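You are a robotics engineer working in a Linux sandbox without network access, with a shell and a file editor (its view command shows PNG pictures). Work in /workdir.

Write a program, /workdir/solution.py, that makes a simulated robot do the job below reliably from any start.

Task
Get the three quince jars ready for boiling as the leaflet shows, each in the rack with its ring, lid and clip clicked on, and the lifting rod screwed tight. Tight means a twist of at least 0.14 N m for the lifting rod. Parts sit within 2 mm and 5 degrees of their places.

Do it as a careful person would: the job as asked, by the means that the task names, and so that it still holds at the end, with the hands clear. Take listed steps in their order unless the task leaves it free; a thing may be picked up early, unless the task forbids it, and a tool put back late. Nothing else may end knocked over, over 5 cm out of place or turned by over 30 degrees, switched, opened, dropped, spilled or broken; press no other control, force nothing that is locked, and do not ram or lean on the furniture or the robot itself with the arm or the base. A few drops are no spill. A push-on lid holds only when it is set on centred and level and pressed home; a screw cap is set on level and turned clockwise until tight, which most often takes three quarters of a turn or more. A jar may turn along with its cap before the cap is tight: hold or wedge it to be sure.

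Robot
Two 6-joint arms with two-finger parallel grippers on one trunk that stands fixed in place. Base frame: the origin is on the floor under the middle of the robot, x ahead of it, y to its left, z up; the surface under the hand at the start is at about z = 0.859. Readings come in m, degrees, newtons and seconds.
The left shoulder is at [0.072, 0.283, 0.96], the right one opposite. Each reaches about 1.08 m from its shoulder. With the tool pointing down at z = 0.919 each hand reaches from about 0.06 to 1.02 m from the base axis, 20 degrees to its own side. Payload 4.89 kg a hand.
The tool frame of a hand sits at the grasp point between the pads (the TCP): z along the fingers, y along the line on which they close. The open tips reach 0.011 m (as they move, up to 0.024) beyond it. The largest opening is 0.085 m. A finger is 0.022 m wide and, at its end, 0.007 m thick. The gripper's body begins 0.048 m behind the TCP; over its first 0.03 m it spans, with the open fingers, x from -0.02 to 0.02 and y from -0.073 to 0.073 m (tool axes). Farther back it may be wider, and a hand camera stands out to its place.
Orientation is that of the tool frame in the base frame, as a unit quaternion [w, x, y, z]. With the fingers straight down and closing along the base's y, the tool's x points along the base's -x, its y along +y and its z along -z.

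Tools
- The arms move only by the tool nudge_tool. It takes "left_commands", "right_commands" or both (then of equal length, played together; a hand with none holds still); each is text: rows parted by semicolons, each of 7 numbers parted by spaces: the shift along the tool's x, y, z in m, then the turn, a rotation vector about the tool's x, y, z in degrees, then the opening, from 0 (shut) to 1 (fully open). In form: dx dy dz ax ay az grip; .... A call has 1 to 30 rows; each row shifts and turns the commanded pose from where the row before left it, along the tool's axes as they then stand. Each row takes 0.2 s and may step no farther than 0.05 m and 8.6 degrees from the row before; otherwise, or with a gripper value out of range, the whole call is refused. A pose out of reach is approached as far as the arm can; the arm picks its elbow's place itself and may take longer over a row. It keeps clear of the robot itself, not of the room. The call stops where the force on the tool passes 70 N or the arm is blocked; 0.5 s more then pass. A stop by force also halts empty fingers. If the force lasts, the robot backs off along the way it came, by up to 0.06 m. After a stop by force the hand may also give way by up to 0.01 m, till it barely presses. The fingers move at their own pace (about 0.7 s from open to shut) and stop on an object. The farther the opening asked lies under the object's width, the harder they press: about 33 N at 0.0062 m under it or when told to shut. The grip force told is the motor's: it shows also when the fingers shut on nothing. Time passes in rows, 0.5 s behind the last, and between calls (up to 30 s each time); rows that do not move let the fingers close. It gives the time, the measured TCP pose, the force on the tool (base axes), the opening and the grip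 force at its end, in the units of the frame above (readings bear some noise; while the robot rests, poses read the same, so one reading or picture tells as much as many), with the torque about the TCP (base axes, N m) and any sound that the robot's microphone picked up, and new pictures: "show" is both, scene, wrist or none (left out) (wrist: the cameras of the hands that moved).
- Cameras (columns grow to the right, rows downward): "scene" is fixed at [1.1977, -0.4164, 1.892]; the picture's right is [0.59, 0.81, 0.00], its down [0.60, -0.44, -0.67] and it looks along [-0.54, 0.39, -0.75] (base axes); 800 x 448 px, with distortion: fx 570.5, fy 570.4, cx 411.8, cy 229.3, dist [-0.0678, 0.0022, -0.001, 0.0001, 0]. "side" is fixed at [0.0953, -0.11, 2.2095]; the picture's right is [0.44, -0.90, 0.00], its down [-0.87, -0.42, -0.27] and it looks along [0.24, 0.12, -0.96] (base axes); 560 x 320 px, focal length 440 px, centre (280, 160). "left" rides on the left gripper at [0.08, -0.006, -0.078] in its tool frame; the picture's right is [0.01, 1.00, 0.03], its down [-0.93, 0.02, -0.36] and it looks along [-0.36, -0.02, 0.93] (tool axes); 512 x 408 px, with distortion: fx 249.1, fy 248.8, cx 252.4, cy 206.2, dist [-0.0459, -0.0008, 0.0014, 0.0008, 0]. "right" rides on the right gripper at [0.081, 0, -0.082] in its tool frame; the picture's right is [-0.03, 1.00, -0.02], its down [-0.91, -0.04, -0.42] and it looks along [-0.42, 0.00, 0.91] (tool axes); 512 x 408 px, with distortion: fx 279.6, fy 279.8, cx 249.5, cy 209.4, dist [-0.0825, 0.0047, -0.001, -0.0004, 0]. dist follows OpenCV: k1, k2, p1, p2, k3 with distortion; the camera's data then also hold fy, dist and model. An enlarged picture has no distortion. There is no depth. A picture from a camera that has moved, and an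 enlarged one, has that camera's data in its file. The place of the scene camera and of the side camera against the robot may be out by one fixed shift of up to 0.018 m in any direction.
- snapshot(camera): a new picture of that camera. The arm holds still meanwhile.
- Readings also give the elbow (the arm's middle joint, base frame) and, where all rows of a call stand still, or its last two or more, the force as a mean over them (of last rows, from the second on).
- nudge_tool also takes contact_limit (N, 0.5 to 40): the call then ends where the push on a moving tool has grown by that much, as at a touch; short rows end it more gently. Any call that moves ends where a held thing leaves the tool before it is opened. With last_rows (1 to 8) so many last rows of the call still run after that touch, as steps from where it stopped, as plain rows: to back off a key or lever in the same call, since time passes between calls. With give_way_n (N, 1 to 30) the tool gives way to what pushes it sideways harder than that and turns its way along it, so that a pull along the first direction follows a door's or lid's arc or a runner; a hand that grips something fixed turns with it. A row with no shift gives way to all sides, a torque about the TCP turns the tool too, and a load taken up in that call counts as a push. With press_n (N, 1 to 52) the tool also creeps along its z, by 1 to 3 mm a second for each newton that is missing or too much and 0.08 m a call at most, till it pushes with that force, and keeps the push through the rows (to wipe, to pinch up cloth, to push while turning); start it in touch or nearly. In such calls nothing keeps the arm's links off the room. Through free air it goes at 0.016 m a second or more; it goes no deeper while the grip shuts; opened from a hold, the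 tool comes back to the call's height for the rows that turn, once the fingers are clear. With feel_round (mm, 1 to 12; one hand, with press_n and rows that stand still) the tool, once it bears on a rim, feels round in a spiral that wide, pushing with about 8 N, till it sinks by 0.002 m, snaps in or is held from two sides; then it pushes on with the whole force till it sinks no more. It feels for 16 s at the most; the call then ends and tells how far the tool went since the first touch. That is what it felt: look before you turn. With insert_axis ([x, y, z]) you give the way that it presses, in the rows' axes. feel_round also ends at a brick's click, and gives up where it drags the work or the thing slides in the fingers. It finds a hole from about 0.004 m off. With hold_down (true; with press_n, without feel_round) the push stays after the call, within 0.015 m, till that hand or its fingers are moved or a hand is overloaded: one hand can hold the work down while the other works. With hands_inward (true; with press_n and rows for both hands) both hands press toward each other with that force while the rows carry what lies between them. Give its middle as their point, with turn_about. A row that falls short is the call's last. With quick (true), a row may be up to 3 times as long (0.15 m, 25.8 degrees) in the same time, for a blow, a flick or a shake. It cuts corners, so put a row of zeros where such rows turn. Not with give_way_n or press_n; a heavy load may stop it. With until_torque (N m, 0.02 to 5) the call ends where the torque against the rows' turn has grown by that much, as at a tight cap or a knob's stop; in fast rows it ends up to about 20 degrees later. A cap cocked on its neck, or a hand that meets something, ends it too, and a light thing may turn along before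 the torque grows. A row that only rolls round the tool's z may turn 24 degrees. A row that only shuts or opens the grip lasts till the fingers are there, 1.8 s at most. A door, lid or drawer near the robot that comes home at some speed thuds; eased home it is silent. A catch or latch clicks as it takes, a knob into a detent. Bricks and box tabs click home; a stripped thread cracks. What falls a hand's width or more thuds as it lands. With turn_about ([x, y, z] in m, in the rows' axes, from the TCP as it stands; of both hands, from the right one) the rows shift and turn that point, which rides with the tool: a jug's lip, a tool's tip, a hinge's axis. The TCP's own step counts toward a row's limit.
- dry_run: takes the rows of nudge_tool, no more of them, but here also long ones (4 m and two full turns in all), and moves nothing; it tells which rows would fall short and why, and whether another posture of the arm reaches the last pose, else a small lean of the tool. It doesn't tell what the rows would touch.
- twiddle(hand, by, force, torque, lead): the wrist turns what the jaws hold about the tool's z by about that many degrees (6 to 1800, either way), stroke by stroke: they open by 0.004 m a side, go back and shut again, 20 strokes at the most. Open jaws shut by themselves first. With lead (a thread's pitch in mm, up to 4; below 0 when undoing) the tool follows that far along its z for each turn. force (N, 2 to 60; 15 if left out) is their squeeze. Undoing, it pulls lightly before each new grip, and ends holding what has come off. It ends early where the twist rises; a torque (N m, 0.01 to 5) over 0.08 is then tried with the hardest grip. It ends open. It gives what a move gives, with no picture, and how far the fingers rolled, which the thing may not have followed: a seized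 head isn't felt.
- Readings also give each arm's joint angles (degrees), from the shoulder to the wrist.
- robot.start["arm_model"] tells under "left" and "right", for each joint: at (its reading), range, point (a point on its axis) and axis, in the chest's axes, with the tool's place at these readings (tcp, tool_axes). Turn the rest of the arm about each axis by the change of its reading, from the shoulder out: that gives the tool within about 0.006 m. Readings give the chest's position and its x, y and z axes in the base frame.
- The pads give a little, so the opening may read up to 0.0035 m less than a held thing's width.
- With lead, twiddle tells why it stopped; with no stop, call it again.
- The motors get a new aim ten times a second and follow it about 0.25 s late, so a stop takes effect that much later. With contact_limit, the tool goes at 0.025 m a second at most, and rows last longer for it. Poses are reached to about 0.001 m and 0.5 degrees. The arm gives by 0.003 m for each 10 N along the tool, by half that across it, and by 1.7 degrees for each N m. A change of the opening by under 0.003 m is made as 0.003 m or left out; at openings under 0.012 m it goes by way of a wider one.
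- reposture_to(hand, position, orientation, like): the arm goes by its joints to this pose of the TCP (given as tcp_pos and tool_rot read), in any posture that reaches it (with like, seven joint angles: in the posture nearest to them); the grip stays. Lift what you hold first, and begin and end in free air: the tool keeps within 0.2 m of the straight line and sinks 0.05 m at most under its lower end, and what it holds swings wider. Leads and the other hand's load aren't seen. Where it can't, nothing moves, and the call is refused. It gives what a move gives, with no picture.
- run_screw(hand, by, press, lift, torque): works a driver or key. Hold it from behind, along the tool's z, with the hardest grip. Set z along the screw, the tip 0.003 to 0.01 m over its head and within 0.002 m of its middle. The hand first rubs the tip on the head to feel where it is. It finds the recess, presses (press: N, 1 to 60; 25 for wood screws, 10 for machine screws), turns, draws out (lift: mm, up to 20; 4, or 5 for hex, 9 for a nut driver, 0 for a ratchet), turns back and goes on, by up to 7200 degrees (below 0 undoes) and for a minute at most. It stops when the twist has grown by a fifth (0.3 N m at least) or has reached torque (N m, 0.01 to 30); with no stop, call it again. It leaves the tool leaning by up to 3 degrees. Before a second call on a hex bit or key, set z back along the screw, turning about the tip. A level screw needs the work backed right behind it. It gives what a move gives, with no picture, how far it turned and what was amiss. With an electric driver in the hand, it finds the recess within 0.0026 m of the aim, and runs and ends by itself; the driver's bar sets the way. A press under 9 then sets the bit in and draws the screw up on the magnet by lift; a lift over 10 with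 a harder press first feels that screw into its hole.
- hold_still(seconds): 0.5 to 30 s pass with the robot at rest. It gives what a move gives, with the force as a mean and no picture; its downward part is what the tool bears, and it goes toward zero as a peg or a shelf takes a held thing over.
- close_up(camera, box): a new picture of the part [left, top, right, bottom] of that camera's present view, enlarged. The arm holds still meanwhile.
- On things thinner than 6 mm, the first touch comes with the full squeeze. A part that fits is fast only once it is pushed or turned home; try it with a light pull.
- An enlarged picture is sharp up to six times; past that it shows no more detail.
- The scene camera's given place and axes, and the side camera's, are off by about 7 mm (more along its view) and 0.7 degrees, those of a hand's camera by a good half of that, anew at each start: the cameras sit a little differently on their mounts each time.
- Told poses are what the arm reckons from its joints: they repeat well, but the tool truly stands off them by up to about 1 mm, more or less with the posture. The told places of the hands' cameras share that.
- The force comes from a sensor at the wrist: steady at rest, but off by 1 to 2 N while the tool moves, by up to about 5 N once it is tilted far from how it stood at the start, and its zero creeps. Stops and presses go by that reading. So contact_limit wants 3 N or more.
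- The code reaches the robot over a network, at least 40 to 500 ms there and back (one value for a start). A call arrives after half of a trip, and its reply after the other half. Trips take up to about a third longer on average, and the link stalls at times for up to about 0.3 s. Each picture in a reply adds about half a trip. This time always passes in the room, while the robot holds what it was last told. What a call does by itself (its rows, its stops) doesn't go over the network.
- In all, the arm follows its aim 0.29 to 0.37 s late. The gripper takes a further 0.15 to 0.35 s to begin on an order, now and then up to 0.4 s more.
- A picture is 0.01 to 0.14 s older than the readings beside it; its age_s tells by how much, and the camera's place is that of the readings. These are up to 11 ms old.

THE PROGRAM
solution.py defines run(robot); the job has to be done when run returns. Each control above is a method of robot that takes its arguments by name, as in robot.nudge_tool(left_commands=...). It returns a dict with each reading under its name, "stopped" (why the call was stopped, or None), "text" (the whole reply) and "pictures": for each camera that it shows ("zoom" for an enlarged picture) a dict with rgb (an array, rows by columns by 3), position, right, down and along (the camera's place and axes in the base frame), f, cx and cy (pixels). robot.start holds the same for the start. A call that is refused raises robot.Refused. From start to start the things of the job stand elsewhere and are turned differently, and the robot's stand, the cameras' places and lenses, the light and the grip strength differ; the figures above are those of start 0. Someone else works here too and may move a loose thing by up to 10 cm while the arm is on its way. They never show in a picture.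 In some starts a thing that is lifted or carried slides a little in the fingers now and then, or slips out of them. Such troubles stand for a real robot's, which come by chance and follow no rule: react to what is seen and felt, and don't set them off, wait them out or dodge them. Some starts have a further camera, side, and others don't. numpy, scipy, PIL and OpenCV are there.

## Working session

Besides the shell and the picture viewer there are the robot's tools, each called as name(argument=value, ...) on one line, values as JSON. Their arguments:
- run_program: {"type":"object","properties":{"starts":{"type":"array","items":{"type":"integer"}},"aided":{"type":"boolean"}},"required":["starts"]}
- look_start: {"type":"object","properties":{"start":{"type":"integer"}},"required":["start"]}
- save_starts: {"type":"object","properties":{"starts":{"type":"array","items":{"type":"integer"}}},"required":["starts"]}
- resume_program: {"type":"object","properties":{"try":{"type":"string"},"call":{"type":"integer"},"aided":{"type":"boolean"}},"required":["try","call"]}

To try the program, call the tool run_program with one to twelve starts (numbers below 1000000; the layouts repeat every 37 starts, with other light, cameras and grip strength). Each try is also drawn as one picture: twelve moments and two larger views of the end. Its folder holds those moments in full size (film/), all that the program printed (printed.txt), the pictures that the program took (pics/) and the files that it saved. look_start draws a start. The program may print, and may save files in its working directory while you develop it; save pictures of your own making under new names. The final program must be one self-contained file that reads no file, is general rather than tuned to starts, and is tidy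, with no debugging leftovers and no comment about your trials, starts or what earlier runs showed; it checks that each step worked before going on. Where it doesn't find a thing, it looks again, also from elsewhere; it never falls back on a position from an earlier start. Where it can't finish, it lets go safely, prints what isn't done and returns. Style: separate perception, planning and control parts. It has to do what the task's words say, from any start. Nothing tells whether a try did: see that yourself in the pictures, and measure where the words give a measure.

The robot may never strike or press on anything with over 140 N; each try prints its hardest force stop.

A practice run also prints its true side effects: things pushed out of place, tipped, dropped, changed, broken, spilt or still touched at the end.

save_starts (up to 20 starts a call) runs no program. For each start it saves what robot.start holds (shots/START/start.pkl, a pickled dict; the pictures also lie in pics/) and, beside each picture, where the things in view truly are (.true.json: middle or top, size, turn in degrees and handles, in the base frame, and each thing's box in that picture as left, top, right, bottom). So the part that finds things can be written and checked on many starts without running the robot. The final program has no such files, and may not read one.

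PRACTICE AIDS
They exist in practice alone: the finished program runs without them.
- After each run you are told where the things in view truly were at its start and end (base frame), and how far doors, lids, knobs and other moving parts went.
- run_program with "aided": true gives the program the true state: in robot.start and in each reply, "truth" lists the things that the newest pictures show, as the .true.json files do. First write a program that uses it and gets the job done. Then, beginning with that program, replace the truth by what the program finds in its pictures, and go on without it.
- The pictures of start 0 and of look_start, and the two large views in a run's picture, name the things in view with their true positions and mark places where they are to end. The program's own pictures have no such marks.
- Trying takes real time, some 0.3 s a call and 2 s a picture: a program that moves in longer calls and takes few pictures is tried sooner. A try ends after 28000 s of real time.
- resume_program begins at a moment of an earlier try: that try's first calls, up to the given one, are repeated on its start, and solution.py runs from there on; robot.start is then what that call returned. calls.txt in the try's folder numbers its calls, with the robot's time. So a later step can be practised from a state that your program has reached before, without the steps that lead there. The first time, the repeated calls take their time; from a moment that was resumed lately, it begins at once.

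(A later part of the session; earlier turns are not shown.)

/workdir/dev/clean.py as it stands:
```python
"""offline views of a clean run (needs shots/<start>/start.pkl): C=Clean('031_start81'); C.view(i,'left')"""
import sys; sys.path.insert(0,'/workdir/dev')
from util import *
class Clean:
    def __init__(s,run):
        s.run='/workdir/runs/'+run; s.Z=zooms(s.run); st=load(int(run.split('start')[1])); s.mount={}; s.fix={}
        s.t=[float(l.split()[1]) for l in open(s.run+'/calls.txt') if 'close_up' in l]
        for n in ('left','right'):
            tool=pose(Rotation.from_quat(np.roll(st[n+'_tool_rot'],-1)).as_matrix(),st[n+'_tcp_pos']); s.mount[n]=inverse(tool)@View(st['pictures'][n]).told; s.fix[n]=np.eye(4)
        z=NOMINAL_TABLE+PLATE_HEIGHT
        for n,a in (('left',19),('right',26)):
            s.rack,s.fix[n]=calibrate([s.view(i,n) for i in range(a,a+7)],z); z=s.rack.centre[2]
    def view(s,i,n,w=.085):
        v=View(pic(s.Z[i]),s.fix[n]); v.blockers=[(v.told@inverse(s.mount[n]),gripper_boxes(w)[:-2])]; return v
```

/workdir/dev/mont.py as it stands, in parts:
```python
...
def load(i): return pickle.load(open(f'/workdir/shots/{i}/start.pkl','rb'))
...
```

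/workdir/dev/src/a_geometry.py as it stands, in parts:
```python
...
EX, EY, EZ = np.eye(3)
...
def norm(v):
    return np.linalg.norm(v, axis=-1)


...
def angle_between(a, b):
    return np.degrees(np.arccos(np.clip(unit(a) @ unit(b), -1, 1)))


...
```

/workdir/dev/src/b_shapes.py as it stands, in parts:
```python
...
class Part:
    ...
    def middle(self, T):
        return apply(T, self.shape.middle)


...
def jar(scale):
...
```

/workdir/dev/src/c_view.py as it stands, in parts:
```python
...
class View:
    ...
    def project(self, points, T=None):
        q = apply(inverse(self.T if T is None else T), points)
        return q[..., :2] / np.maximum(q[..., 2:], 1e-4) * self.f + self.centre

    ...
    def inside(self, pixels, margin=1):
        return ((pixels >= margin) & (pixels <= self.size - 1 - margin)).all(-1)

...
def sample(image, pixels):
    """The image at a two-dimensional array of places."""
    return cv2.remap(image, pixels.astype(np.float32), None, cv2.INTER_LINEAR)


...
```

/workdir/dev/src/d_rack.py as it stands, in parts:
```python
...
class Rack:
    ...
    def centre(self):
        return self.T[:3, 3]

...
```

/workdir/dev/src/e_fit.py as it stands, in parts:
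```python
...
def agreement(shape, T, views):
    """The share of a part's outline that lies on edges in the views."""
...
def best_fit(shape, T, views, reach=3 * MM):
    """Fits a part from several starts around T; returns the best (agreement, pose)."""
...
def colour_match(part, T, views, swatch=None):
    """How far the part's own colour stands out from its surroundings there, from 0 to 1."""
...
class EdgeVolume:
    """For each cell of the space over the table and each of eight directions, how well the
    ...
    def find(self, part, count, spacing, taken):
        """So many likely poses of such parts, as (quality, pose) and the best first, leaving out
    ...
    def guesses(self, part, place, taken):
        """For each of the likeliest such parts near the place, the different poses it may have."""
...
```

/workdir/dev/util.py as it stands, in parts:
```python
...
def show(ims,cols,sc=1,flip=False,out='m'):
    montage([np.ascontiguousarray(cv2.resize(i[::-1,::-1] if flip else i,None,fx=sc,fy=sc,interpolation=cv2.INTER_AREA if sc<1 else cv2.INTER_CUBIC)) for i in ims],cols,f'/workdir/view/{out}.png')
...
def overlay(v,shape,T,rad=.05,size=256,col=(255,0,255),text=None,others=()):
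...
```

```bash
cd /workdir && cat dev/src/e_fit.py; cat dev/util.py
```

```text
# ======================================================================================
# Perception: finding the parts and fitting their outlines to the edges in the pictures
# ======================================================================================

def seen_outline(shape, T, view):
    """The edge points of a part that this view can show, and the directions across them."""
    points, tangents = shape.outline(apply(inverse(T), view.eye))
    points = apply(T, points)
    across = np.cross(unit(points - view.eye), tangents @ T[:3, :3].T)
    shows = (norm(across) > 0.25) & view.inside(view.project(points), 3)
    if shows.any() and not sample(view.free, view.project(points[shows])[None]).all():
        shows &= ~hidden(view.eye, view.blockers, points)
    return points[shows], unit(across[shows])


def edge_offsets(view, points, across, reach):
    """For each point, how far off the likeliest edge lies, and how distinct that is (0 to 1)."""
    pixel = view.pixel_size(points.mean(0))
    reach = np.hypot(reach, pixel)
    steps = np.arange(-int(2 * reach / pixel) - 2, int(2 * reach / pixel) + 3)
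    pixels = view.project(points)
    normal = view.project(points + across * pixel) - pixels
    field = sample(view.edges, pixels[:, None] + normal[:, None] * steps[:, None])
    double = 2 * np.arctan2(normal[:, 1:], normal[:, :1])
    strength = np.sqrt(np.maximum(2 * (field[..., 0] * np.cos(double) + field[..., 1] * np.sin(double))
                                  - norm(field), 0))
    before, here, after = strength[:, :-2], strength[:, 1:-1], strength[:, 2:]
    offsets = (steps[1:-1] + 0.5 * (after - before) / np.maximum(2 * here - before - after, 1e-6)) * pixel
    peaks = here * (here >= before) * (here > after)
    best = np.arange(len(points)), (peaks / (peaks + 1.5) * np.exp(-0.5 * (offsets / reach) ** 2)).argmax(1)
    return offsets[best] * (peaks[best] > 0), peaks[best] ** 2 / (peaks[best] ** 2 + 1)


def agreement(shape, T, views):
    """The share of a part's outline that lies on edges in the views."""
    total, count = 0.0, 15.0
    for view in views:
        points, across = seen_outline(shape, T, view)
        if len(points):
            offsets, distinct = edge_offsets(view, points, across, 0.4 * MM)
            slack = np.hypot(0.6 * MM, 1.1 * view.pixel_size(T[:3, 3]))
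            total, count = total + distinct @ np.exp(-(offsets / slack) ** 4), count + len(points)
    return total / count


def fit_outline(shape, T, views, reach=3 * MM, freedom=np.eye(6)):
    """Moves a part until its outline lies on the edges within reach. The rows of `freedom`
    are the shifts and turns (base axes, about its middle) that it may make."""
    basis = freedom * [1, 1, 1, 30, 30, 30]
    for reach in np.geomspace(reach, 0.4 * MM, 4 + int(1.5 * reach / MM)):
        middle = apply(T, shape.middle)
        equations = []
        for view in views:
            points, across = seen_outline(shape, T, view)
            if len(points):
                slack = np.hypot(0.6 * reach, 0.5 * view.pixel_size(middle))
                offsets, distinct = edge_offsets(view, points, across, reach)
                effect = np.c_[across, np.cross(points - middle, across)] @ basis.T
                equations.append(np.c_[effect / slack, offsets / slack, distinct])
        if not equations:
            break
        equations = np.vstack(equations)
        effect, offsets, distinct = equations[:, :-2], equations[:, -2], equations[:, -1]
        change = np.zeros(len(basis))
        for _ in range(4):
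            weighted = effect.T * distinct / (1 + (offsets - effect @ change) ** 2)
            change = np.linalg.solve(weighted @ effect + np.eye(len(basis)) / (2 * reach) ** 2,
                                     weighted @ offsets)
        change = change @ basis
        if shape.round:
            change[3:] -= T[:3, 2] * (T[:3, 2] @ change[3:])
        T = shifted(small_pose(change) @ shifted(T, -middle), middle)
    return T


def unspun(shape, T, model):
    """The pose, for a round part spun about its axis to be as like the model as it can."""
    return pose(axes(T[:3, 2], x=model[:3, 0]), T[:3, 3]) if shape.round else T


def best_fit(shape, T, views, reach=3 * MM):
    """Fits a part from several starts around T; returns the best (agreement, pose)."""
    def fitted(start, reach):
        result = unspun(shape, fit_outline(shape, start, views, reach), T)
        return agreement(shape, result, views), result

    best = max(fitted(T, reach), fitted(T, MM), key=lambda fit: fit[0])
    tilt = np.degrees(4.5 * MM / norm(shape.cloud - shape.middle).max())
    for _ in range(3):
        middle = apply(best[1], shape.middle)
        sight = axes(views[0].eye - middle)
        starts = [shifted(best[1], unit(view.eye - middle) * side * by * MM)
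                  for view, by in ((views[0], 4), (views[-1], 6)) for side in (1, -1)]
        starts += [turned(best[1], rot(sight @ way, tilt), middle) for way in (EX, EY, -EX, -EY)]
        rival = max((fitted(start, 1.2 * MM) for start in starts), key=lambda fit: fit[0])
        if rival[0] < best[0] + 0.005:
            break
        best = rival
    return best


def fit_held(shape, T, tool, views):
    """Fits a part that may have slid or swung between the pads; returns (agreement, pose)."""
    def best_of(*changes):
        fits = []
        for x, z, swing, twist in changes:
            R = rot(tool[:3, 1], swing) @ rot(tool[:3, 2], twist)
            start = shifted(turned(T, R, apply(tool, EZ * 15 * MM)), tool[:3, :3] @ [x, 0, z] * MM)
            fitted = unspun(shape, fit_outline(shape, start, views), T)
            fits.append((agreement(shape, fitted, views) - 3 * apart(T, fitted, shape.cloud), fitted))
        return best_fit(shape, max(fits, key=lambda fit: fit[0])[1], views)

    near = best_of(*itertools.product((0, -7, 7), (0, -6, 6, 12, 18), (0, -8, 8, -17, 17, -28, 28), [0]),
                   *itertools.product([0], (0, 6), (0, -12, 12), (-8, 8)))
    if all(agreement(shape, near[1], [view]) > 0.3 for view in views):
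        return near
    swings = [side * swing for swing in range(40, 91, 10) for side in (1, -1)]
    far = best_of(*itertools.product((0, -7, 7, -14, 14), (-6, 0, 6, 12), swings, [0]))
    return far if far[0] > near[0] + 0.1 else near


def colour_match(part, T, views, swatch=None):
    """How far the part's own colour stands out from its surroundings there, from 0 to 1."""
    def tint(view, points):
        return np.median(np.log(sample(view.rgb, view.project(points)[None])[0] + 20.0) @ part.tint)

    if part.tint is None:
        return 1.0
    inner = apply(T, part.swatch if swatch is None else swatch)
    outer = apply(T, part.swatch.mean(0)) + circle(0.042, n=24)
    contrasts = [tint(view, inner) - tint(view, outer) for view in views]
    return float(np.clip(np.median([0.0] + 2 * contrasts), 0, 1))


def tab_shows(part, T, views):
    return part.tab is None or colour_match(part, T, views, part.tab) > 0.6


def turned_to_tab(part, T, views):
    """The pose, turned about the part's axis till the tab lies where its colour shows."""
    if tab_shows(part, T, views):
        return T
    poses = [T @ pose(rot(EZ, turn)) for turn in range(0, 360, 4)]
    matches = [colour_match(part, P, views, part.tab) for P in poses]
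    return poses[ndimage.gaussian_filter1d(matches, 2, mode="wrap").argmax()]


def in_place(part, T, place, slew):
    """Whether the part lies level in this place, turned from it by `slew` at the most."""
    offset = part.middle(T) - part.middle(place)
    return (norm(offset[:2]) < 2.5 * MM and abs(offset[2]) < 2 * MM and angle_between(T[:3, 2], EZ) < 5
            and (part.shape.round or angle_between(T[:3, 0], place[:3, 0]) < slew))


def seated(part, place, views, slew):
    """Whether the views show such a part in this place."""
    score, T = best_fit(part.shape, place, views)
    return (score > 0.45 and in_place(part, T, place, slew)
            and any(colour_match(part, T, [view]) > 0.5 for view in views))


class EdgeVolume:
    """For each cell of the space over the table and each of eight directions, how well the
    views agree that a level edge runs there."""

    CELL = 3 * MM
    LAYERS = 56
    RIM = 28
    HIGHEST = 0.1

    def __init__(self, views, low, high, table):
        self.views = views
        self.origin = np.array([*low, table]) - self.CELL * np.array([self.RIM, self.RIM, 0])
        size = 2 * (np.ceil((np.array(high) - low) / self.CELL).astype(int) + 2 * self.RIM)
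        grain = self.CELL / 2
        plans = [self.plan_of(view, table, grain) for view in views]
        self.cells = np.zeros((8, self.LAYERS, size[1] // 2, size[0] // 2), np.uint8)
        for layer in range(self.LAYERS):
            total = np.zeros((size[1], size[0], 3), np.float32)
            for view, plan in zip(views, plans):
                shrink = 1 - layer * self.CELL / (view.eye[2] - table)
                corner = (view.eye - self.origin)[:2] / grain - shrink * (len(plan) // 2)
                a = np.clip(corner, 0, size - 1).astype(int)
                b = np.clip(corner + shrink * len(plan), a + 1, size).astype(int)
                total[a[1]:b[1], a[0]:b[0]] += cv2.warpAffine(
                    plan, np.c_[np.eye(2) * shrink, corner - a], tuple(b - a))
            x, y, count = cv2.split(total)
            x, y = x / (count + 0.5), y / (count + 0.5)
            for k, (c, s, _) in enumerate(direction(np.arange(8) * 45.0)):
                level = np.clip(8 * (c * x + s * y), 0, 6).astype(np.uint8)
                self.cells[k, layer] = cv2.dilate(level, np.ones((3, 3)))[::2, ::2]

    @staticmethod
    def plan_of(view, table, grain):
        """The view's edges laid flat on the table around the point under the camera."""
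        half = int(1.1 * (view.eye[2] - table) / grain)
        grid = (np.array([*(view.eye[:2] - half * grain), table]), EX * grain, EY * grain, [2 * half] * 2)
        blur = 0.4 * grain / view.pixel_size(view.on_plane(view.size / 2, table))
        field = edge_field(view.warp(cv2.GaussianBlur(view.rgb, (0, 0), blur), *grid), 0.5)
        valid = cv2.erode(view.warp(view.free, *grid), np.ones((5, 5))).astype(np.float32)
        return np.dstack([field * (valid / (norm(field) + 2))[..., None], valid])

    def matches(self, shape, R, spacing):
        """The best places, as (score, pose) and at least so far apart, for a part turned by R."""
        points, tangents = shape.outline(shape.middle + np.array([-0.05, 0.01, 0.3]) @ R)
        points, tangents = (points - shape.middle) @ R.T, tangents @ R.T
        turns = np.round((heading(tangents.T) + 90) / 22.5).astype(int) % 8
        level = np.abs(tangents[:, 2]) < 0.75
        weights = np.cumsum(level / np.sqrt(np.bincount(turns, level)[turns] + 4))
        chosen = np.searchsorted(weights, (np.arange(42) + 0.5) / 42 * weights[-1])
        rise = -EZ * ((shape.cloud - shape.middle) @ R[2]).min()
        steps = np.round((points[chosen] + rise) / self.CELL).astype(int) + [self.RIM, self.RIM, 0]
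        nz = min(int(self.HIGHEST / self.CELL) + 1, self.LAYERS - steps[:, 2].max())
        ny, nx = np.array(self.cells.shape[2:]) - 2 * self.RIM
        total = np.zeros((nz, ny, nx), np.uint8)
        for (x, y, z), k in zip(steps, turns[chosen]):
            total += self.cells[k, z:z + nz, y:y + ny, x:x + nx]
        best, found = total.max(0), []
        around = cv2.dilate(best, cv2.circle(np.zeros((11, 11), np.uint8), (5, 5), 5, 1))
        best = cv2.subtract(best, around // 2)
        for _ in range(8):
            _, score, _, (x, y) = cv2.minMaxLoc(best)
            place = self.origin + self.CELL * np.array([x + self.RIM, y + self.RIM, total[:, y, x].argmax()])
            found.append((score / 252, pose(R, place + rise - R @ shape.middle)))
            cv2.circle(best, (x, y), round(spacing / self.CELL), 0, -1)
        return found

    def find(self, part, count, spacing, taken):
        """So many likely poses of such parts, as (quality, pose) and the best first, leaving out
        the `taken` places. Up to six may lie closer together than `spacing`."""
        shape, tried, found = part.shape, [], []
        matches = [match for R in part.rests for match in self.matches(shape, R, spacing)]
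        for score, T in sorted(matches, key=lambda match: -match[0]):
            middle = part.middle(T)
            if len(tried) == count:
                break
            if (sum(norm(middle - other) < spacing for other in tried) < 6
                    and all(norm(middle - other) > 0.012 for other in taken)):
                tried.append(middle)
                views = [view for view in self.views if view.inside(view.project(middle), 20)
                         and sample(view.free, view.project(middle)[None, None]).all()]
                views = sorted(views, key=lambda view: norm(view.eye - middle))[:6]
                T = fit_outline(shape, T, views)
                quality = (score + agreement(shape, T, views)) * (0.5 + 0.5 * colour_match(part, T, views))
                if all(norm(part.middle(T) - other) > 0.012 for other in taken):
                    found.append((quality, T))
        return sorted(found, key=lambda entry: -entry[0])

    def guesses(self, part, place, taken):
        """For each of the likeliest such parts near the place, the different poses it may have."""
        found = [(quality - 4 * norm((part.middle(T) - place)[:2]), T)
                 for quality, T in self.find(part, 42, 0.009, taken) if quality > 0.55]
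        groups = []
        for _, T in sorted(found, key=lambda entry: -entry[0]):
            group = next((g for g in groups if norm(part.middle(T) - part.middle(g[0])) < 0.025), [])
            if not group:
                groups.append(group)
            cloud = cKDTree(apply(T, part.shape.cloud))
            if all(cloud.query(apply(other, part.shape.cloud))[0].max() > 3 * MM for other in group):
                group.append(T)
        return [group[:8] for group in groups[:3]]


def surroundings(views, part, T, table, scale):
    """Points of what stands around a part, and of the board's face, from three views of it."""
    view, board = views[1], table + BOARD_HEIGHT * scale
    middle = apply(T, part.shape.middle)
    own = cKDTree(view.project(apply(T, part.shape.cloud)))

    def foreign(points, margin):
        return points[own.query(view.project(points))[0] * view.pixel_size(middle) > margin]

    points = foreign(stereo_points(view, views[::2], 0.11, 0.45), 5 * MM)
    points = points[(points[:, 2] > board + 4 * MM) & (norm(points - middle) < 0.2)]
    points = points[cKDTree(points).query_ball_point(points, 6 * MM, return_length=True) > 4]
    x, y = np.mgrid[-27:28, -27:28].reshape(2, -1) * 3 * MM
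    face = foreign(np.c_[x + middle[0], y + middle[1], np.full(len(x), board)], 3 * MM)
    blue = [sample(v.levels(1.0), v.project(face)[None])[0] @ [-1, 0, 1] > -0.05 for v in views]
    return np.vstack([points, face[np.all(blue, 0)]])


import sys,time,pickle,glob,json; sys.path.insert(0,'/workdir'); sys.path.insert(0,'/workdir/dev')
from mont import *
for _f in sorted(glob.glob('/workdir/dev/src/*.py')): exec(compile(open(_f).read(),_f,'exec'))
np.set_printoptions(precision=3,suppress=True,linewidth=160)
def mk(d):
    v=View.__new__(View); v.__dict__.update(d)
    if v.rgb.ndim<3: v.rgb=cv2.imdecode(v.rgb,1)
    return v
def data(run):
    d=pickle.load(open(f'/workdir/runs/{run}/data.pkl','rb'))
    return {k:([mk(x) for x in v] if isinstance(v,list) and v and isinstance(v[0],dict) and 'rgb' in v[0] else v) for k,v in d.items()}
def rect(v,T,xr,yr,res=0.1,grid=5,s=1):
    gx=np.arange(xr[0],xr[1],res); gy=np.arange(yr[1],yr[0],-res); X,Y=np.meshgrid(gx,gy)
    uv=v.project(apply(T,np.stack([X,Y,0*X],-1)*MM*s)).astype(np.float32)
    im=cv2.remap(v.rgb,uv[...,0],uv[...,1],cv2.INTER_CUBIC)
    for x in np.arange(np.ceil(xr[0]/grid)*grid,xr[1],grid):
        c=int(round((x-xr[0])/res)); im[::4,c]=(255,255,0); cv2.putText(im,str(int(x)),(c,12),0,0.35,(255,0,0),1)
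    for y in np.arange(np.ceil(yr[0]/grid+.01)*grid,yr[1],grid):
        c=int(round((yr[1]-y)/res)); im[c,::4]=(255,255,0); cv2.putText(im,str(int(y)),(0,c),0,0.35,(255,0,0),1)
    return im
def pic(f):
    p=json.load(open(f[:-4]+'.json')); p['rgb']=cv2.imread(f)[...,::-1]; return p
def show(ims,cols,sc=1,flip=False,out='m'):
    montage([np.ascontiguousarray(cv2.resize(i[::-1,::-1] if flip else i,None,fx=sc,fy=sc,interpolation=cv2.INTER_AREA if sc<1 else cv2.INTER_CUBIC)) for i in ims],cols,f'/workdir/view/{out}.png')
RUNS=[r.split('/')[-1] for r in sorted(glob.glob('/workdir/runs/013_*'))]
def overlay(v,shape,T,rad=.05,size=256,col=(255,0,255),text=None,others=()):
    m=apply(T,shape.middle); c=v.project(m); h=rad/v.pixel_size(m); k=size/(2*h)
    A=np.array([[k,0,-k*(c[0]-h)],[0,k,-k*(c[1]-h)]]); im=cv2.warpAffine(v.rgb,A,(size,size),flags=cv2.INTER_CUBIC)
    for sh,TT,cl in ((shape,T,col),*others):
        if cl is None: continue
        p,_=seen_outline(sh,TT,v)
        for q in v.project(p)*k+A[:,2]:
            x,y=int(round(q[0])),int(round(q[1]))
            if 0<=x<size and 0<=y<size: im[y,x]=cl; im[y:y+(size>200)+1,x]=cl
    if text: cv2.putText(im,text,(2,12),0,.42,(0,0,0),3); cv2.putText(im,text,(2,12),0,.42,(255,255,0),1)
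    return im
def recs(run,*kinds):
    run=glob.glob(f'/workdir/runs/{run}')[0]; R=[r for r in pickle.load(open(run+'/recs.pkl','rb')) if not kinds or r['kind'] in kinds]
    for r in R: r['run']=run
    return R
import functools
@functools.cache
def zooms(run): return sorted(glob.glob(run+'/pics/*zoom.png'),key=lambda f:int(f.split('/')[-1].split('_')[0]))
def views_of(r):
    out=[]
    for d in r['views']:
        v=View.__new__(View); v.__dict__.update(d); v.rgb=np.ascontiguousarray(cv2.imread(zooms(r['run'])[d['k']])[...,::-1]); out.append(v)
    return out
def part_of(r): return globals()[r['part']](r['scale'])
def dots(v,P,col=(255,0,255),im=None):
    im=v.rgb.copy() if im is None else im
    for q in v.project(P): cv2.circle(im,(int(np.clip(q[0],-9,9999)),int(np.clip(q[1],-9,9999))),1,col,-1)
    return im
```

```bash
cd /workdir && cat dev/src/b_shapes.py dev/src/c_view.py
```

```text
# ======================================================================================
# Shapes: the gripper, and the parts at full scale (a set's scale is measured on its rack)
# ======================================================================================

NOMINAL_TABLE = 0.859
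FULL_OPENING = 0.085
BOARD_HEIGHT = 12 * MM
PLATE_HEIGHT = 8 * MM
COLLAR_HEIGHT = 15 * MM
HOLE_PITCH = 12 * MM
RACK_HOLES = np.array([(i, j, 0) for i in range(-7, 8) for j in range(-7, 8)
                       if 1 < i * i + j * j <= 50]) * HOLE_PITCH
SEATS = direction(np.array([90.0, 210.0, 330.0])) * 55.8 * MM


def tip_reach(width):
    """How far the finger tips lie beyond the TCP at this opening."""
    return np.sqrt(0.05749 ** 2 - (width / 2 - 0.0055) ** 2) - 0.0333


def gripper_boxes(width):
    """Boxes (low and high corner) that cover the hand; the last two are camera and wrist."""
    gap, tip = width / 2 / MM, tip_reach(width) / MM
    finger = [(11, gap, gap + 7.5, tip), (11, gap, gap + 13, tip - 4),
              (14, gap, gap + 22, tip - 30), (20, gap - 8, gap + 32, tip - 40),
              (20, gap - 20, max(gap + 32, 48), tip - 55)]
    boxes = [[(-x, a, -300), (x, b, z)] for x, inner, outer, z in finger
             for a, b in ((inner, outer), (-outer, -inner))]
    boxes += [[(a, -y, -300), (b, y, z)] for a, b, y, z in
              [(-20, 20, 66, -50), (-57, 38, 43, -78), (0, 104, 20, -78), (-60, 60, 60, -190)]]
    return np.array(boxes) * MM


def box_cloud(boxes):
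    """Points spread over the boxes, the closer together the nearer the finger tips."""
    shares = np.array(list(itertools.product((0, 0.5, 1), (0, 0.5, 1), 1 - np.linspace(0, 1, 7) ** 2)))
    return (boxes[:, None, 0] + shares * (boxes[:, None, 1] - boxes[:, None, 0])).reshape(-1, 3)


def distances(boxes, points):
    """The signed distance of each point from the nearest of the boxes."""
    out = np.maximum(boxes[:, None, 0] - points, points - boxes[:, None, 1])
    return (norm(np.maximum(out, 0)) + np.minimum(out.max(-1), 0)).min(0)


def clearance(T, boxes, points, ample=0.04):
    """The signed distance between the points and the boxes at pose T, up to an ample one."""
    points = apply(inverse(T), points)
    near = (points > boxes[:, 0].min(0) - ample) & (points < boxes[:, 1].max(0) + ample)
    return distances(boxes, points[near.all(1)]).min(initial=ample)


def walk(corners, spacing):
    """Evenly spaced points along a chain of straight pieces, and its direction at them."""
    pieces = np.diff(corners, axis=0)
    ends = np.cumsum(norm(pieces))
    count = max(int(ends[-1] / spacing), 1)
    along = (np.arange(count) + 0.5) * ends[-1] / count
    piece = np.searchsorted(ends, along)
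    return corners[piece + 1] - unit(pieces[piece]) * (ends[piece] - along)[:, None], unit(pieces[piece])


class Turned:
    """A solid of revolution about z. `profile` is its outer line and `rims` are the circles that
    show on it, both as (radius, z); `inner_rims` show through its glass."""

    round = True

    def __init__(self, scale, profile, rims, inner_rims=()):
        self.profile = np.array(profile) * MM * scale
        self.flank, self.slope = walk(self.profile, 2.5 * MM)
        circles = [circle(r * MM * scale, z * MM * scale, int(1.6 * r) + 6)
                   for r, z in (*rims, *inner_rims)]
        self.points = np.vstack(circles)
        self.clear = np.arange(len(self.points)) >= sum(map(len, circles[:len(rims)]))
        self.cloud = np.vstack([circle(r, z, int(1.5 * r / MM) + 4) for r, z in (*self.profile, *self.flank)])
        self.middle = EZ * self.profile[-1, 1] / 2

    def outline(self, eye):
        """The points and directions of the edges that show from there."""
        (r, z), (dr, dz) = self.flank.T, self.slope.T
        cosine = (r + dr / np.maximum(dz, 1e-6) * (eye[2] - z)) / max(norm(eye[:2]), 1e-6)
        shows = np.abs(cosine) < 0.97
        spread = np.degrees(np.arccos(cosine[shows]))
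        outward = direction(heading(eye) + np.r_[spread, -spread])
        r, z, dr, dz = (np.tile(v[shows], 2)[:, None] for v in (r, z, dr, dz))
        points = np.vstack([self.points, outward * r + EZ * z])
        tangents = np.vstack([unit(np.cross(EZ, self.points)), outward * dr + EZ * dz])
        way = points + unit(eye - points) * np.geomspace(2 * MM, 0.14, 20)[:, None, None]
        wall = np.interp(way[..., 2], self.profile[:, 1], self.profile[:, 0], 0, 0)
        shows = (norm(way[..., :2]) > wall - 0.4 * MM).all(0)
        shows[:len(self.clear)] |= self.clear
        return points[shows], tangents[shows]


class Extruded:
    """A flat figure drawn out between two heights, then turned by R. Its `loops` run with the
    material on their left. Unless it is `shiny`, only its silhouette shows."""

    round = False

    def __init__(self, scale, loops, heights, R=np.eye(3), shiny=False):
        loops = [np.c_[loop, np.zeros(len(loop))] * MM * scale for loop in loops]
        self.heights, self.R, self.shiny = np.array(heights) * MM * scale, R, shiny
        self.starts = np.vstack(loops)
        self.sides = np.vstack([np.roll(loop, -1, 0) - loop for loop in loops])
        before = np.vstack([loop - np.roll(loop, 1, 0) for loop in loops])
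        sharp = (unit(before) * unit(self.sides)).sum(1) < 0.8
        line, along = (np.vstack(v) for v in
                       zip(*(walk(np.vstack([loop, loop[0]]), 2.5 * MM) for loop in loops)))
        groups = [(line + EZ * z, along, np.cross(along, EZ)) for z in self.heights]
        outward = unit(np.cross(unit(before) + unit(self.sides), EZ))[sharp]
        for z in np.arange(self.heights[0] + 3.5 * MM, self.heights[1] - MM, 4.5 * MM):
            groups.append((self.starts[sharp] + EZ * z, 0 * outward + EZ, outward))
        self.points, self.tangents, self.outward = (np.vstack(v) for v in zip(*groups))
        self.cloud = self.points @ R.T
        self.middle = (self.cloud.min(0) + self.cloud.max(0)) / 2

    def outline(self, eye):
        """The points and directions of the edges that show from there."""
        def cross(a, b):
            return a[..., 0] * b[..., 1] - a[..., 1] * b[..., 0]

        sight = (eye @ self.R - self.points)[:, None]
        offset = self.starts - (self.points + self.outward * 0.02 * MM)[:, None]
        slant = cross(sight, self.sides) + 1e-15
        way, share = cross(offset, self.sides) / slant, cross(offset, sight) / slant
        z = self.points[:, 2:] + way * sight[..., 2]
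        shows = ~((way > 0) & (share >= 0) & (share <= 1)
                  & (z > self.heights[0]) & (z < self.heights[1])).any(1)
        if not self.shiny:
            near_face = (self.points[:, 2] - self.heights.mean()) * sight[:, 0, 2] > 0
            shows &= ~near_face | ((self.outward * sight[:, 0]).sum(1) < 0)
        return self.cloud[shows], self.tangents[shows] @ self.R.T


@dataclass
class Grip:
    """A way to hold a part. T is the TCP in the part's frame, and `gaps` are the rooms that may
    be left between each pad and the part on the way in, the best first."""

    T: np.ndarray
    width: float
    cost: float
    placing: bool
    gaps: np.ndarray


@dataclass(eq=False)
class Part:
    """A kind of part. It lies about as one of `rests`. Its `swatch` points differ from their
    surroundings by one unit of `tint`, which weighs logarithmic red, green and blue. Fitted,
    its origin is `seat` over the rack's plate, and from `entry` higher it is clear to move.
    It looks the same again after a turn by `period`. Other things agree with its outline by
    `likeness` at most. `tab` are points on its tab, if it has one."""

    name: str
    shape: object
    rests: list
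    grips: list
    seat: float
    entry: float
    swatch: np.ndarray = None
    tint: tuple = None
    period: float = 1.0
    likeness: float = 0.45
    tab: np.ndarray = None

    @property
    def radius(self):
        return norm(self.shape.cloud - self.shape.middle).max()

    @property
    def thin(self):
        return np.ptp(self.shape.cloud[:, 2]) < 6 * MM

    def middle(self, T):
        return apply(T, self.shape.middle)


def grips(scale, centre, closing, approach, width, depth, cost=0.0, placing=False, gaps=(8, 5, 2.5)):
    """The two grips that close on the centre with the finger tips `depth` beyond it (in mm)."""
    width *= MM * scale
    place = (centre + approach * depth) * MM * scale - approach * tip_reach(width)
    return [Grip(pose(axes(approach, y=side * closing), place), width, cost, placing,
                 np.array(gaps) * MM) for side in (1, -1)]


def round_grips(scale, z, lean, width, depth, cost=0.0, placing=False):
    """Grips all round a turned part, coming in at `lean` from its top."""
    return [grip for closing in direction(np.arange(0, 360 if lean else 180, 15))
            for grip in grips(scale, EZ * z, closing, rot(closing, lean) @ -EZ, width, depth, cost,
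                              placing)]


def spun(turns, step, span=360):
    return [rot(EZ, yaw) @ R for R in turns for yaw in range(0, span, step)]


def jar(scale):
    shape = Turned(scale, [(25, 0), (27, 2), (27, 50), (24.5, 54.5), (27, 58), (27, 63.5), (21, 63.6),
                           (21, 71.5), (20, 73)], [(27, 63.5), (26.3, 1)], [(18, 69)])
    holds = (round_grips(scale, 50, 0, 54, 8, placing=True)
             + round_grips(scale, 50, 20, 54, 8, 1, placing=True)
             + round_grips(scale, 14, 150, 54, 8, 1))
    for lean in (70, 90, 110):
        holds += round_grips(scale, 20, lean, 54, 9, 1)
    return Part("jar", shape, [np.eye(3)] + spun([rot(EY, 15)], 45) + spun([rot(EY, 90)], 10), holds,
                0.0, 17 * MM, np.vstack([circle(0.024, 0.061, 12), circle(0.019, 0.07, 12)]) * scale,
                (-5, 10, -5))


def ring(scale):
    rim = direction(np.linspace(12, 348, 37))[:, :2] * 27
    tab = [(36.5, -4.9), (38.5, -3), (38.5, 3), (36.5, 4.9)]
    shape = Extruded(scale, [np.vstack([rim, tab]), circle(21.3, n=36)[::-1, :2]], (0, 3), rot(EZ, 90))
    holds = [grips(scale, EY * (29 + 11 / scale), direction(turn + twist), -EZ, 11, 0,
                   cost + abs(twist) / 4, placing=True, gaps=(2.2 + abs(twist) / 8,))[0]
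             for turn, cost in ((180, 0), (0, 8)) for twist in (0, -4, 4, -8, 8)]
    for outward in direction(np.arange(135, 406, 15)):
        holds += grips(scale, outward * 23, outward, -EZ, 6.5, 0, 2, gaps=(5, 3))
    for turn, side, (x, y) in itertools.product(range(0, 360, 10), (1, -1), ((23.5, 12), (21, 20))):
        R = rot(EZ, turn)
        holds += grips(scale, R @ [x, side * y, 1.5], EZ, R @ -EX, 3, 4, 2, gaps=(5, 3))
    rests = spun([np.eye(3)] + spun([rot(EY, 22)], 60) + [rot(EY, 50), rot(EY, 75)], 15)
    return Part("ring", shape, rests, holds, 63.6 * MM * scale, 11 * MM,
                circle(0.024, 0.003, 24) * scale, (2.5, -2.5, 0), 360,
                tab=np.array([(x, y, 3) for x in (-2.5, 0, 2.5) for y in (30, 32.5, 35)]) * MM * scale)


def lid(scale):
    shape = Turned(scale, [(27, 0), (27, 12.4), (25.5, 14)], [(27, 0)], [(26.8, 12.5), (21.7, 8.2)])
    holds = [grip for lean, depth, cost in ((0, 4, 0), (0, 1, 0.8), (14, 2, 1))
             for grip in round_grips(scale, 7, lean, 54, depth, cost, placing=True)]
    return Part("lid", shape, [np.eye(3)] + spun([rot(EY, 18)], 45), holds, 66.6 * MM * scale, 8 * MM,
                np.vstack([circle(r, 0.01, 12) for r in (0.01, 0.017)]), (-4, 8, -4))


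def clip(scale):
    half = np.array([(31, -28.5), (26.5, -25.2), (29.2, -21.8), (29.2, -2.5), (27, 0), (15, 0),
                     (11, 11.2)])
    line = np.vstack([half, half[::-1] * [-1, 1]])
    outward = unit(np.diff(line, axis=0))[:, ::-1] * [1, -1]
    mitre = np.vstack([outward[0], outward]) + np.vstack([outward, outward[-1]])
    mitre /= (mitre ** 2).sum(1, keepdims=True)
    shape = Extruded(scale, [np.vstack([line + mitre, (line - mitre)[::-1]])], (-6, 6), rot(EX, 90), True)
    holds = [grip for lean in (0, -14, 14, -28, 28)
             for grip in grips(scale, EZ * 11, EY, rot(EY, lean) @ -EZ, 12, 8 - abs(lean) / 9,
                               abs(lean) / 14, placing=True, gaps=(7, 4))]
    for side, depth in itertools.product((EY, -EY), (4.5, 2, -0.5)):
        shallow = (4.5 - depth) / 4
        for lean in (-20, 0, 20):
            holds += grips(scale, EZ * -11, EX, rot(EX, lean) @ side, 62.6, depth,
                           1 + shallow + abs(lean) / 40)
        for x, z, lean in itertools.product((-28.6, 28.6), (-19, -15, -24), (0, -30, 30)):
            holds += grips(scale, EX * x + EZ * z, EX, rot(EX, lean) @ side, 3.2, depth,
                           2.5 + shallow + abs(z + 19) / 5 + abs(lean) / 30, gaps=(7, 4.6))
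    for lean in (-148, -130, 130, 148):
        holds += grips(scale, EZ * -24, EX, rot(EX, lean) @ -EZ, 62.6, 8, 2)
    on_side = rot(EX, 90)
    rests = (spun([on_side] + [rot(direction(a), 18) @ on_side for a in range(0, 360, 90)], 10)
             + spun([np.eye(3), rot(EX, 180)], 10, 180)
             + spun([rot(EX, 50), rot(EX, 140), rot(EY, 25), rot(EY, 150)], 15))
    return Part("clip", shape, rests, holds, 81.2 * MM * scale, 31 * MM, period=180, likeness=0.52)


def rod(scale):
    shape = Turned(scale, [(7.5, 0), (7.5, 14), (5, 19), (5, 112), (10.6, 112.1), (9.3, 120.5),
                           (14, 121), (16, 124), (16, 140.5), (14.6, 143.3), (11, 145)],
                   [(7.5, 0), (5, 112), (12.5, 144.5)])
    holds = round_grips(scale, 133, 0, 32, 8, placing=True)
    for z, lean, depth in itertools.product((34, 50, 66, 82, 96), (70, 90, 110), (7, 4, 2)):
        holds += round_grips(scale, z, lean, 10, depth, 1 + abs(z - 70) / 40 + (7 - depth) / 5)
    return Part("rod", shape, [np.eye(3)] + spun([rot(EY, t) for t in (74, 80, 86, 92, 98)], 4), holds,
                11.5 * MM * scale, 13 * MM, circle(0.008, 0.133, 12) * scale, (-1, -1, -1), likeness=0.4)


def block(scale):
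    """The plain block on one of the boards, which is only in the way. Its swatch is its top."""
    shape = Extruded(scale, [np.array([(-80, -24), (80, -24), (80, 24), (-80, 24)])], (0, 30), shiny=True)
    top = np.mgrid[-80:81:4, -24:25:4, 30:31].reshape(3, -1).T * MM * scale
    return Part("block", shape, spun([np.eye(3)], 3, 180), [], 0.0, 0.0, top, likeness=0.3)


# ======================================================================================
# Perception: pictures, and the points in space that several of them agree on
# ======================================================================================

FAINT_EDGE = 0.035


class View:
    """A picture without distortion. `fix` corrects the camera pose that the robot tells, and
    `blockers` are the poses and boxes of the hands."""

    def __init__(self, picture, fix=np.eye(4), blockers=()):
        self.rgb = np.ascontiguousarray(picture["rgb"])
        frame = np.column_stack([picture["right"], picture["down"], picture["along"]])
        self.told = pose(Rotation.from_matrix(frame).as_matrix(), picture["position"])
        self.T = self.told @ fix
        self.f = np.array([picture["f"], picture.get("fy", picture["f"])], float)
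        self.centre = np.array([picture["cx"], picture["cy"]], float) - 0.5
        self.size = np.array(self.rgb.shape[1::-1])
        self.blockers = blockers

    @property
    def eye(self):
        return self.T[:3, 3]

    def project(self, points, T=None):
        q = apply(inverse(self.T if T is None else T), points)
        return q[..., :2] / np.maximum(q[..., 2:], 1e-4) * self.f + self.centre

    def rays(self, pixels):
        """The steps from the eye through the pixels, each to a depth of one."""
        return ((pixels - self.centre) / self.f) @ self.T[:3, :2].T + self.T[:3, 2]

    def on_plane(self, pixels, z):
        rays = self.rays(pixels)
        return self.eye + rays * ((z - self.eye[2]) / np.minimum(rays[..., 2], -1e-3))[..., None]

    def inside(self, pixels, margin=1):
        return ((pixels >= margin) & (pixels <= self.size - 1 - margin)).all(-1)

    def pixel_size(self, point):
        """The length that one pixel covers at this point."""
        return max((point - self.eye) @ self.T[:3, 2], 0.02) / self.f[0]

    def warp(self, image, origin, column_step, row_step, size):
        """The image as it shows on a flat grid in space."""
        K = np.array([[self.f[0], 0, self.centre[0]], [0, self.f[1], self.centre[1]], [0, 0, 1]])
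        H = K @ self.T[:3, :3].T @ np.column_stack([column_step, row_step, origin - self.eye])
        return cv2.warpPerspective(image, H, tuple(int(n) for n in size),
                                   flags=cv2.INTER_LINEAR | cv2.WARP_INVERSE_MAP)

    @cached_property
    def free(self):
        """Mask of the pixels that show no hand."""
        u, v = np.meshgrid(*(np.linspace(0, n - 1, 64) for n in self.size))
        free = ~hidden(self.eye, self.blockers, self.eye + self.rays(np.c_[u.ravel(), v.ravel()]))
        free = cv2.erode(free.reshape(u.shape).astype(np.uint8), np.ones((2, 2)))
        return cv2.resize(free, tuple(self.size), interpolation=cv2.INTER_NEAREST)

    def levels(self, blur):
        """Logarithmic brightness, in which contrast does not depend on the light."""
        return np.log(cv2.GaussianBlur(self.rgb.astype(np.float32), (0, 0), blur) + 20)

    @cached_property
    def edges(self):
        return edge_field(self.rgb, 0.8)


def hidden(eye, blockers, points, margin=1.5 * MM):
    """Which of the points lie behind the blockers, which are pairs of a pose and boxes."""
    behind = np.zeros(len(points), bool)
    for T, boxes in blockers:
        origin = apply(inverse(T), eye)
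        sight = apply(inverse(T), points) - origin + 1e-9
        for low, high in boxes:
            a, b = (low - margin - origin) / sight, (high + margin - origin) / sight
            enter, leave = np.minimum(a, b).max(1), np.maximum(a, b).min(1)
            behind |= (enter < leave) & (enter < 1) & (leave > 0)
    return behind


def edge_field(rgb, blur):
    """Squared colour contrast at each pixel, as a vector at twice the angle of its normal."""
    smooth = cv2.GaussianBlur(rgb.astype(np.float32), (0, 0), blur)
    faint = (cv2.blur(smooth, (15, 15)) + 20) * (32 * FAINT_EDGE)
    gx, gy = cv2.Scharr(smooth, -1, 1, 0) / faint, cv2.Scharr(smooth, -1, 0, 1) / faint
    return cv2.merge([cv2.transform(v, np.ones((1, 3))) for v in (gx * gx - gy * gy, 2 * gx * gy)])


def sample(image, pixels):
    """The image at a two-dimensional array of places."""
    return cv2.remap(image, pixels.astype(np.float32), None, cv2.INTER_LINEAR)


def stereo_points(view, others, near, far):
    """The edges in a view, placed in space where two neighbouring views agree on their depth."""
    def texture(v):
        return (v.levels(1.2) - v.levels(5.0)) * v.free[..., None]

    def window(a, b):
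        return cv2.blur(cv2.transform(a * b, np.ones((1, 3))), (5, 5))

    own = np.ascontiguousarray(texture(view)[::2, ::2])
    shades = np.clip((view.levels(1.2)[::2, ::2] - 3) * 95, 0, 255).astype(np.uint8)
    edge = (cv2.Canny(shades, 14, 26) > 0) & (cv2.erode(view.free, np.ones((9, 9)))[::2, ::2] > 0)
    baseline = max(norm(v.eye - view.eye) for v in others)
    nearness = np.arange(-0.05, 1 / near, 1.5 / (view.f[0] * baseline))
    corner, right, below = view.rays(np.array([[0, 0], [2, 0], [0, 2]]))
    match = np.ones((len(nearness), edge.sum()), np.float32)
    own_energy = window(own, own)[edge]
    for other in others:
        theirs = texture(other)
        for i, k in enumerate(nearness):
            seen = other.warp(theirs, view.eye + corner / k, (right - corner) / k,
                              (below - corner) / k, edge.shape[::-1])
            energy = window(seen, seen)[edge]
            scale = 0.5 * np.sqrt(np.abs(own_energy * energy)) + 0.25 * (own_energy + energy)
            match[i] = np.minimum(match[i], window(own, seen)[edge] / (scale + 5e-5))
    column = np.arange(match.shape[1])
    best = np.clip(match.argmax(0), 1, len(nearness) - 2)
    before, peak, after = (match[best + i, column] for i in (-1, 0, 1))
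    rival = np.where(np.abs(np.arange(len(nearness))[:, None] - best) > 4, match, -1).max(0)
    sure = (peak > 0.7) & (1 - rival > 2.0 * (1 - peak)) & (peak >= np.maximum(before, after))
    between = 0.5 * (after - before) / np.maximum(2 * peak - before - after, 1e-6)
    depth = 1 / np.interp(best + between, np.arange(len(nearness)), nearness)
    sure &= (depth > 0) & (depth < far)
    pixels = np.argwhere(edge)[:, ::-1] * 2
    company = np.c_[pixels / 2, (best + between) * 2][sure]
    crowded = cKDTree(company).query_ball_point(company, 6, return_length=True) >= 7
    return (view.eye + view.rays(pixels) * depth[:, None])[sure][crowded]
```

```bash
cd /workdir && cat > dev/t_125.py <<'E'
import sys; sys.path.insert(0,'/workdir/dev')
from clean import *
C=Clean('046_start125')
print(len(C.Z),C.rack.centre,C.rack.scale,C.rack.table)
J=np.array([.535,.589,.884])
for i,f in enumerate(C.Z):
    p=json.load(open(f[:-4]+'.json'))
    e=np.array(p['position'])
    if i>32:
        v=C.view(i,'left'); q=v.project(J)
        if v.inside(q,20) and norm((e-J)[:2])<.2: print(i,int(C.t[i]),e,int(p['f']),q.astype(int))
E
python3 dev/t_125.py
```

```text
266 [0.469 0.105 0.866] 0.9646160083011727 0.8586258825493406
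65 203 [0.447 0.579 1.151] 244 [273 163]
66 206 [0.396 0.52  1.151] 244 [320 204]
67 208 [0.446 0.46  1.15 ] 244 [381 167]
78 233 [0.536 0.459 1.151] 244 [404  76]
80 238 [0.536 0.579 1.151] 244 [276  75]
153 577 [0.446 0.579 1.15 ] 244 [273 163]
154 579 [0.396 0.519 1.15 ] 244 [320 205]
155 582 [0.446 0.459 1.149] 244 [381 166]
166 607 [0.536 0.458 1.15 ] 244 [406  78]
168 612 [0.536 0.579 1.15 ] 244 [277  75]
234 796 [0.426 0.469 1.151] 244 [368 183]
235 798 [0.376 0.529 1.15 ] 244 [310 219]
236 800 [0.427 0.589 1.15 ] 244 [263 180]
237 803 [0.377 0.649 1.15 ] 244 [215 215]
238 805 [0.427 0.709 1.15 ] 244 [162 177]
239 807 [0.557 0.709 1.149] 244 [141  49]
240 810 [0.506 0.65  1.15 ] 244 [206 106]
241 812 [0.556 0.59  1.15 ] 244 [267  51]
242 814 [0.506 0.53  1.15 ] 244 [324 109]
243 816 [0.556 0.47  1.15 ] 244 [399  52]
244 819 [0.506 0.41  1.15 ] 244 [446 113]
261 867 [0.47  0.537 1.127] 412 [239 233]
262 870 [0.526 0.587 1.127] 336 [263 110]
263 872 [0.471 0.636 1.127] 420 [289 233]
264 877 [0.469 0.756 1.046] 854 [257 201]
265 884 [0.451 0.432 1.046] 865 [258 201]
```

```bash
cd /workdir && cat > dev/t_125.py <<'E'
import sys; sys.path.insert(0,'/workdir/dev')
from clean import *
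C=Clean('046_start125')
J=np.array([.535,.589,.884]); part=jar(C.rack.scale); table=C.rack.table
views=[C.view(i,'left') for i in range(57,81)]
vol=EdgeVolume(views,C.rack.centre[:2]+[-.24,-.01],C.rack.centre[:2]+[.3,.55],table)
for q,T in vol.find(part,30,.025,[]):
    m=part.middle(T)
    vs=[v for v in views if v.inside(v.project(m),20) and sample(v.free,v.project(m)[None,None]).all()]
    vs=sorted(vs,key=lambda v:norm(v.eye-m))[:6]
    print('%.2f'%q,m,'tilt %d'%angle_between(T[:3,2],EZ),'agr %.2f col %.2f'%(agreement(part.shape,T,vs),colour_match(part,T,vs)))
V=[C.view(i,'left') for i in range(261,266)]
vol=EdgeVolume(V[:3],J[:2]-.08,J[:2]+.08,table)
G=vol.guesses(part,J,[])
for g in G:
    print('group')
    fits=[best_fit(part.shape,T,V) for T in g]
    for s,T in fits: print('  %.2f'%s,part.middle(T),T[:3,2],'col %.2f'%colour_match(part,T,V),[round(colour_match(part,T,[v]),2) for v in V])
s,T=max(fits,key=lambda f:f[0])
show([overlay(v,part.shape,T,.07,256) for v in V]+[overlay(v,part.shape,T,.07,256,col=None) for v in V],5)
E
python3 dev/t_125.py
```

```text
1.49 [0.453 0.376 0.905] tilt 0 agr 0.79 col 1.00
1.47 [0.453 0.376 0.905] tilt 0 agr 0.79 col 1.00
1.45 [0.453 0.376 0.905] tilt 0 agr 0.79 col 1.00
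1.44 [0.453 0.376 0.905] tilt 0 agr 0.79 col 1.00
1.35 [0.453 0.376 0.905] tilt 0 agr 0.79 col 1.00
1.32 [0.453 0.376 0.905] tilt 0 agr 0.79 col 1.00
0.72 [0.733 0.345 0.883] tilt 90 agr 0.54 col 0.58
0.67 [0.733 0.345 0.883] tilt 90 agr 0.54 col 0.58
0.64 [0.733 0.345 0.883] tilt 86 agr 0.51 col 0.55
0.57 [0.535 0.589 0.885] tilt 88 agr 0.65 col 0.06
0.57 [0.535 0.589 0.885] tilt 88 agr 0.65 col 0.08
0.53 [0.725 0.345 0.883] tilt 91 agr 0.55 col 0.25
0.51 [0.535 0.589 0.885] tilt 87 agr 0.65 col 0.06
0.51 [0.535 0.583 0.884] tilt 96 agr 0.60 col 0.05
0.50 [0.535 0.583 0.884] tilt 96 agr 0.60 col 0.05
0.47 [0.535 0.583 0.884] tilt 96 agr 0.60 col 0.00
0.41 [0.585 0.654 0.992] tilt 5 agr 0.31 col 0.35
0.34 [0.647 0.631 0.929] tilt 13 agr 0.31 col 0.00
0.33 [0.647 0.627 0.93 ] tilt 12 agr 0.35 col 0.00
0.31 [0.643 0.63  0.93 ] tilt 10 agr 0.33 col 0.00
0.30 [0.649 0.629 0.929] tilt 13 agr 0.29 col 0.00
0.29 [0.647 0.629 0.932] tilt 9 agr 0.29 col 0.00
0.28 [0.407 0.112 0.882] tilt 91 agr 0.27 col 0.00
0.27 [0.718 0.554 0.963] tilt 19 agr 0.25 col 0.00
0.27 [0.717 0.553 0.958] tilt 14 agr 0.20 col 0.09
0.26 [0.635 0.656 0.988] tilt 16 agr 0.20 col 0.00
0.25 [0.696 0.544 0.974] tilt 2 agr 0.21 col 0.00
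0.25 [0.63  0.649 0.997] tilt 13 agr 0.19 col 0.00
0.25 [0.7   0.5   0.971] tilt 3 agr 0.20 col 0.00
0.24 [0.653 0.629 0.986] tilt 6 agr 0.20 col 0.00
group
  0.69 [0.535 0.589 0.884] [0.093 0.996 0.009] col 0.17 [0.08, 0.15, 0.52, 1.0, 0.17]
  0.55 [0.535 0.582 0.884] [-0.08  -0.995 -0.054] col 0.18 [0.03, 0.26, 0.49, 0.17, 0.18]
```

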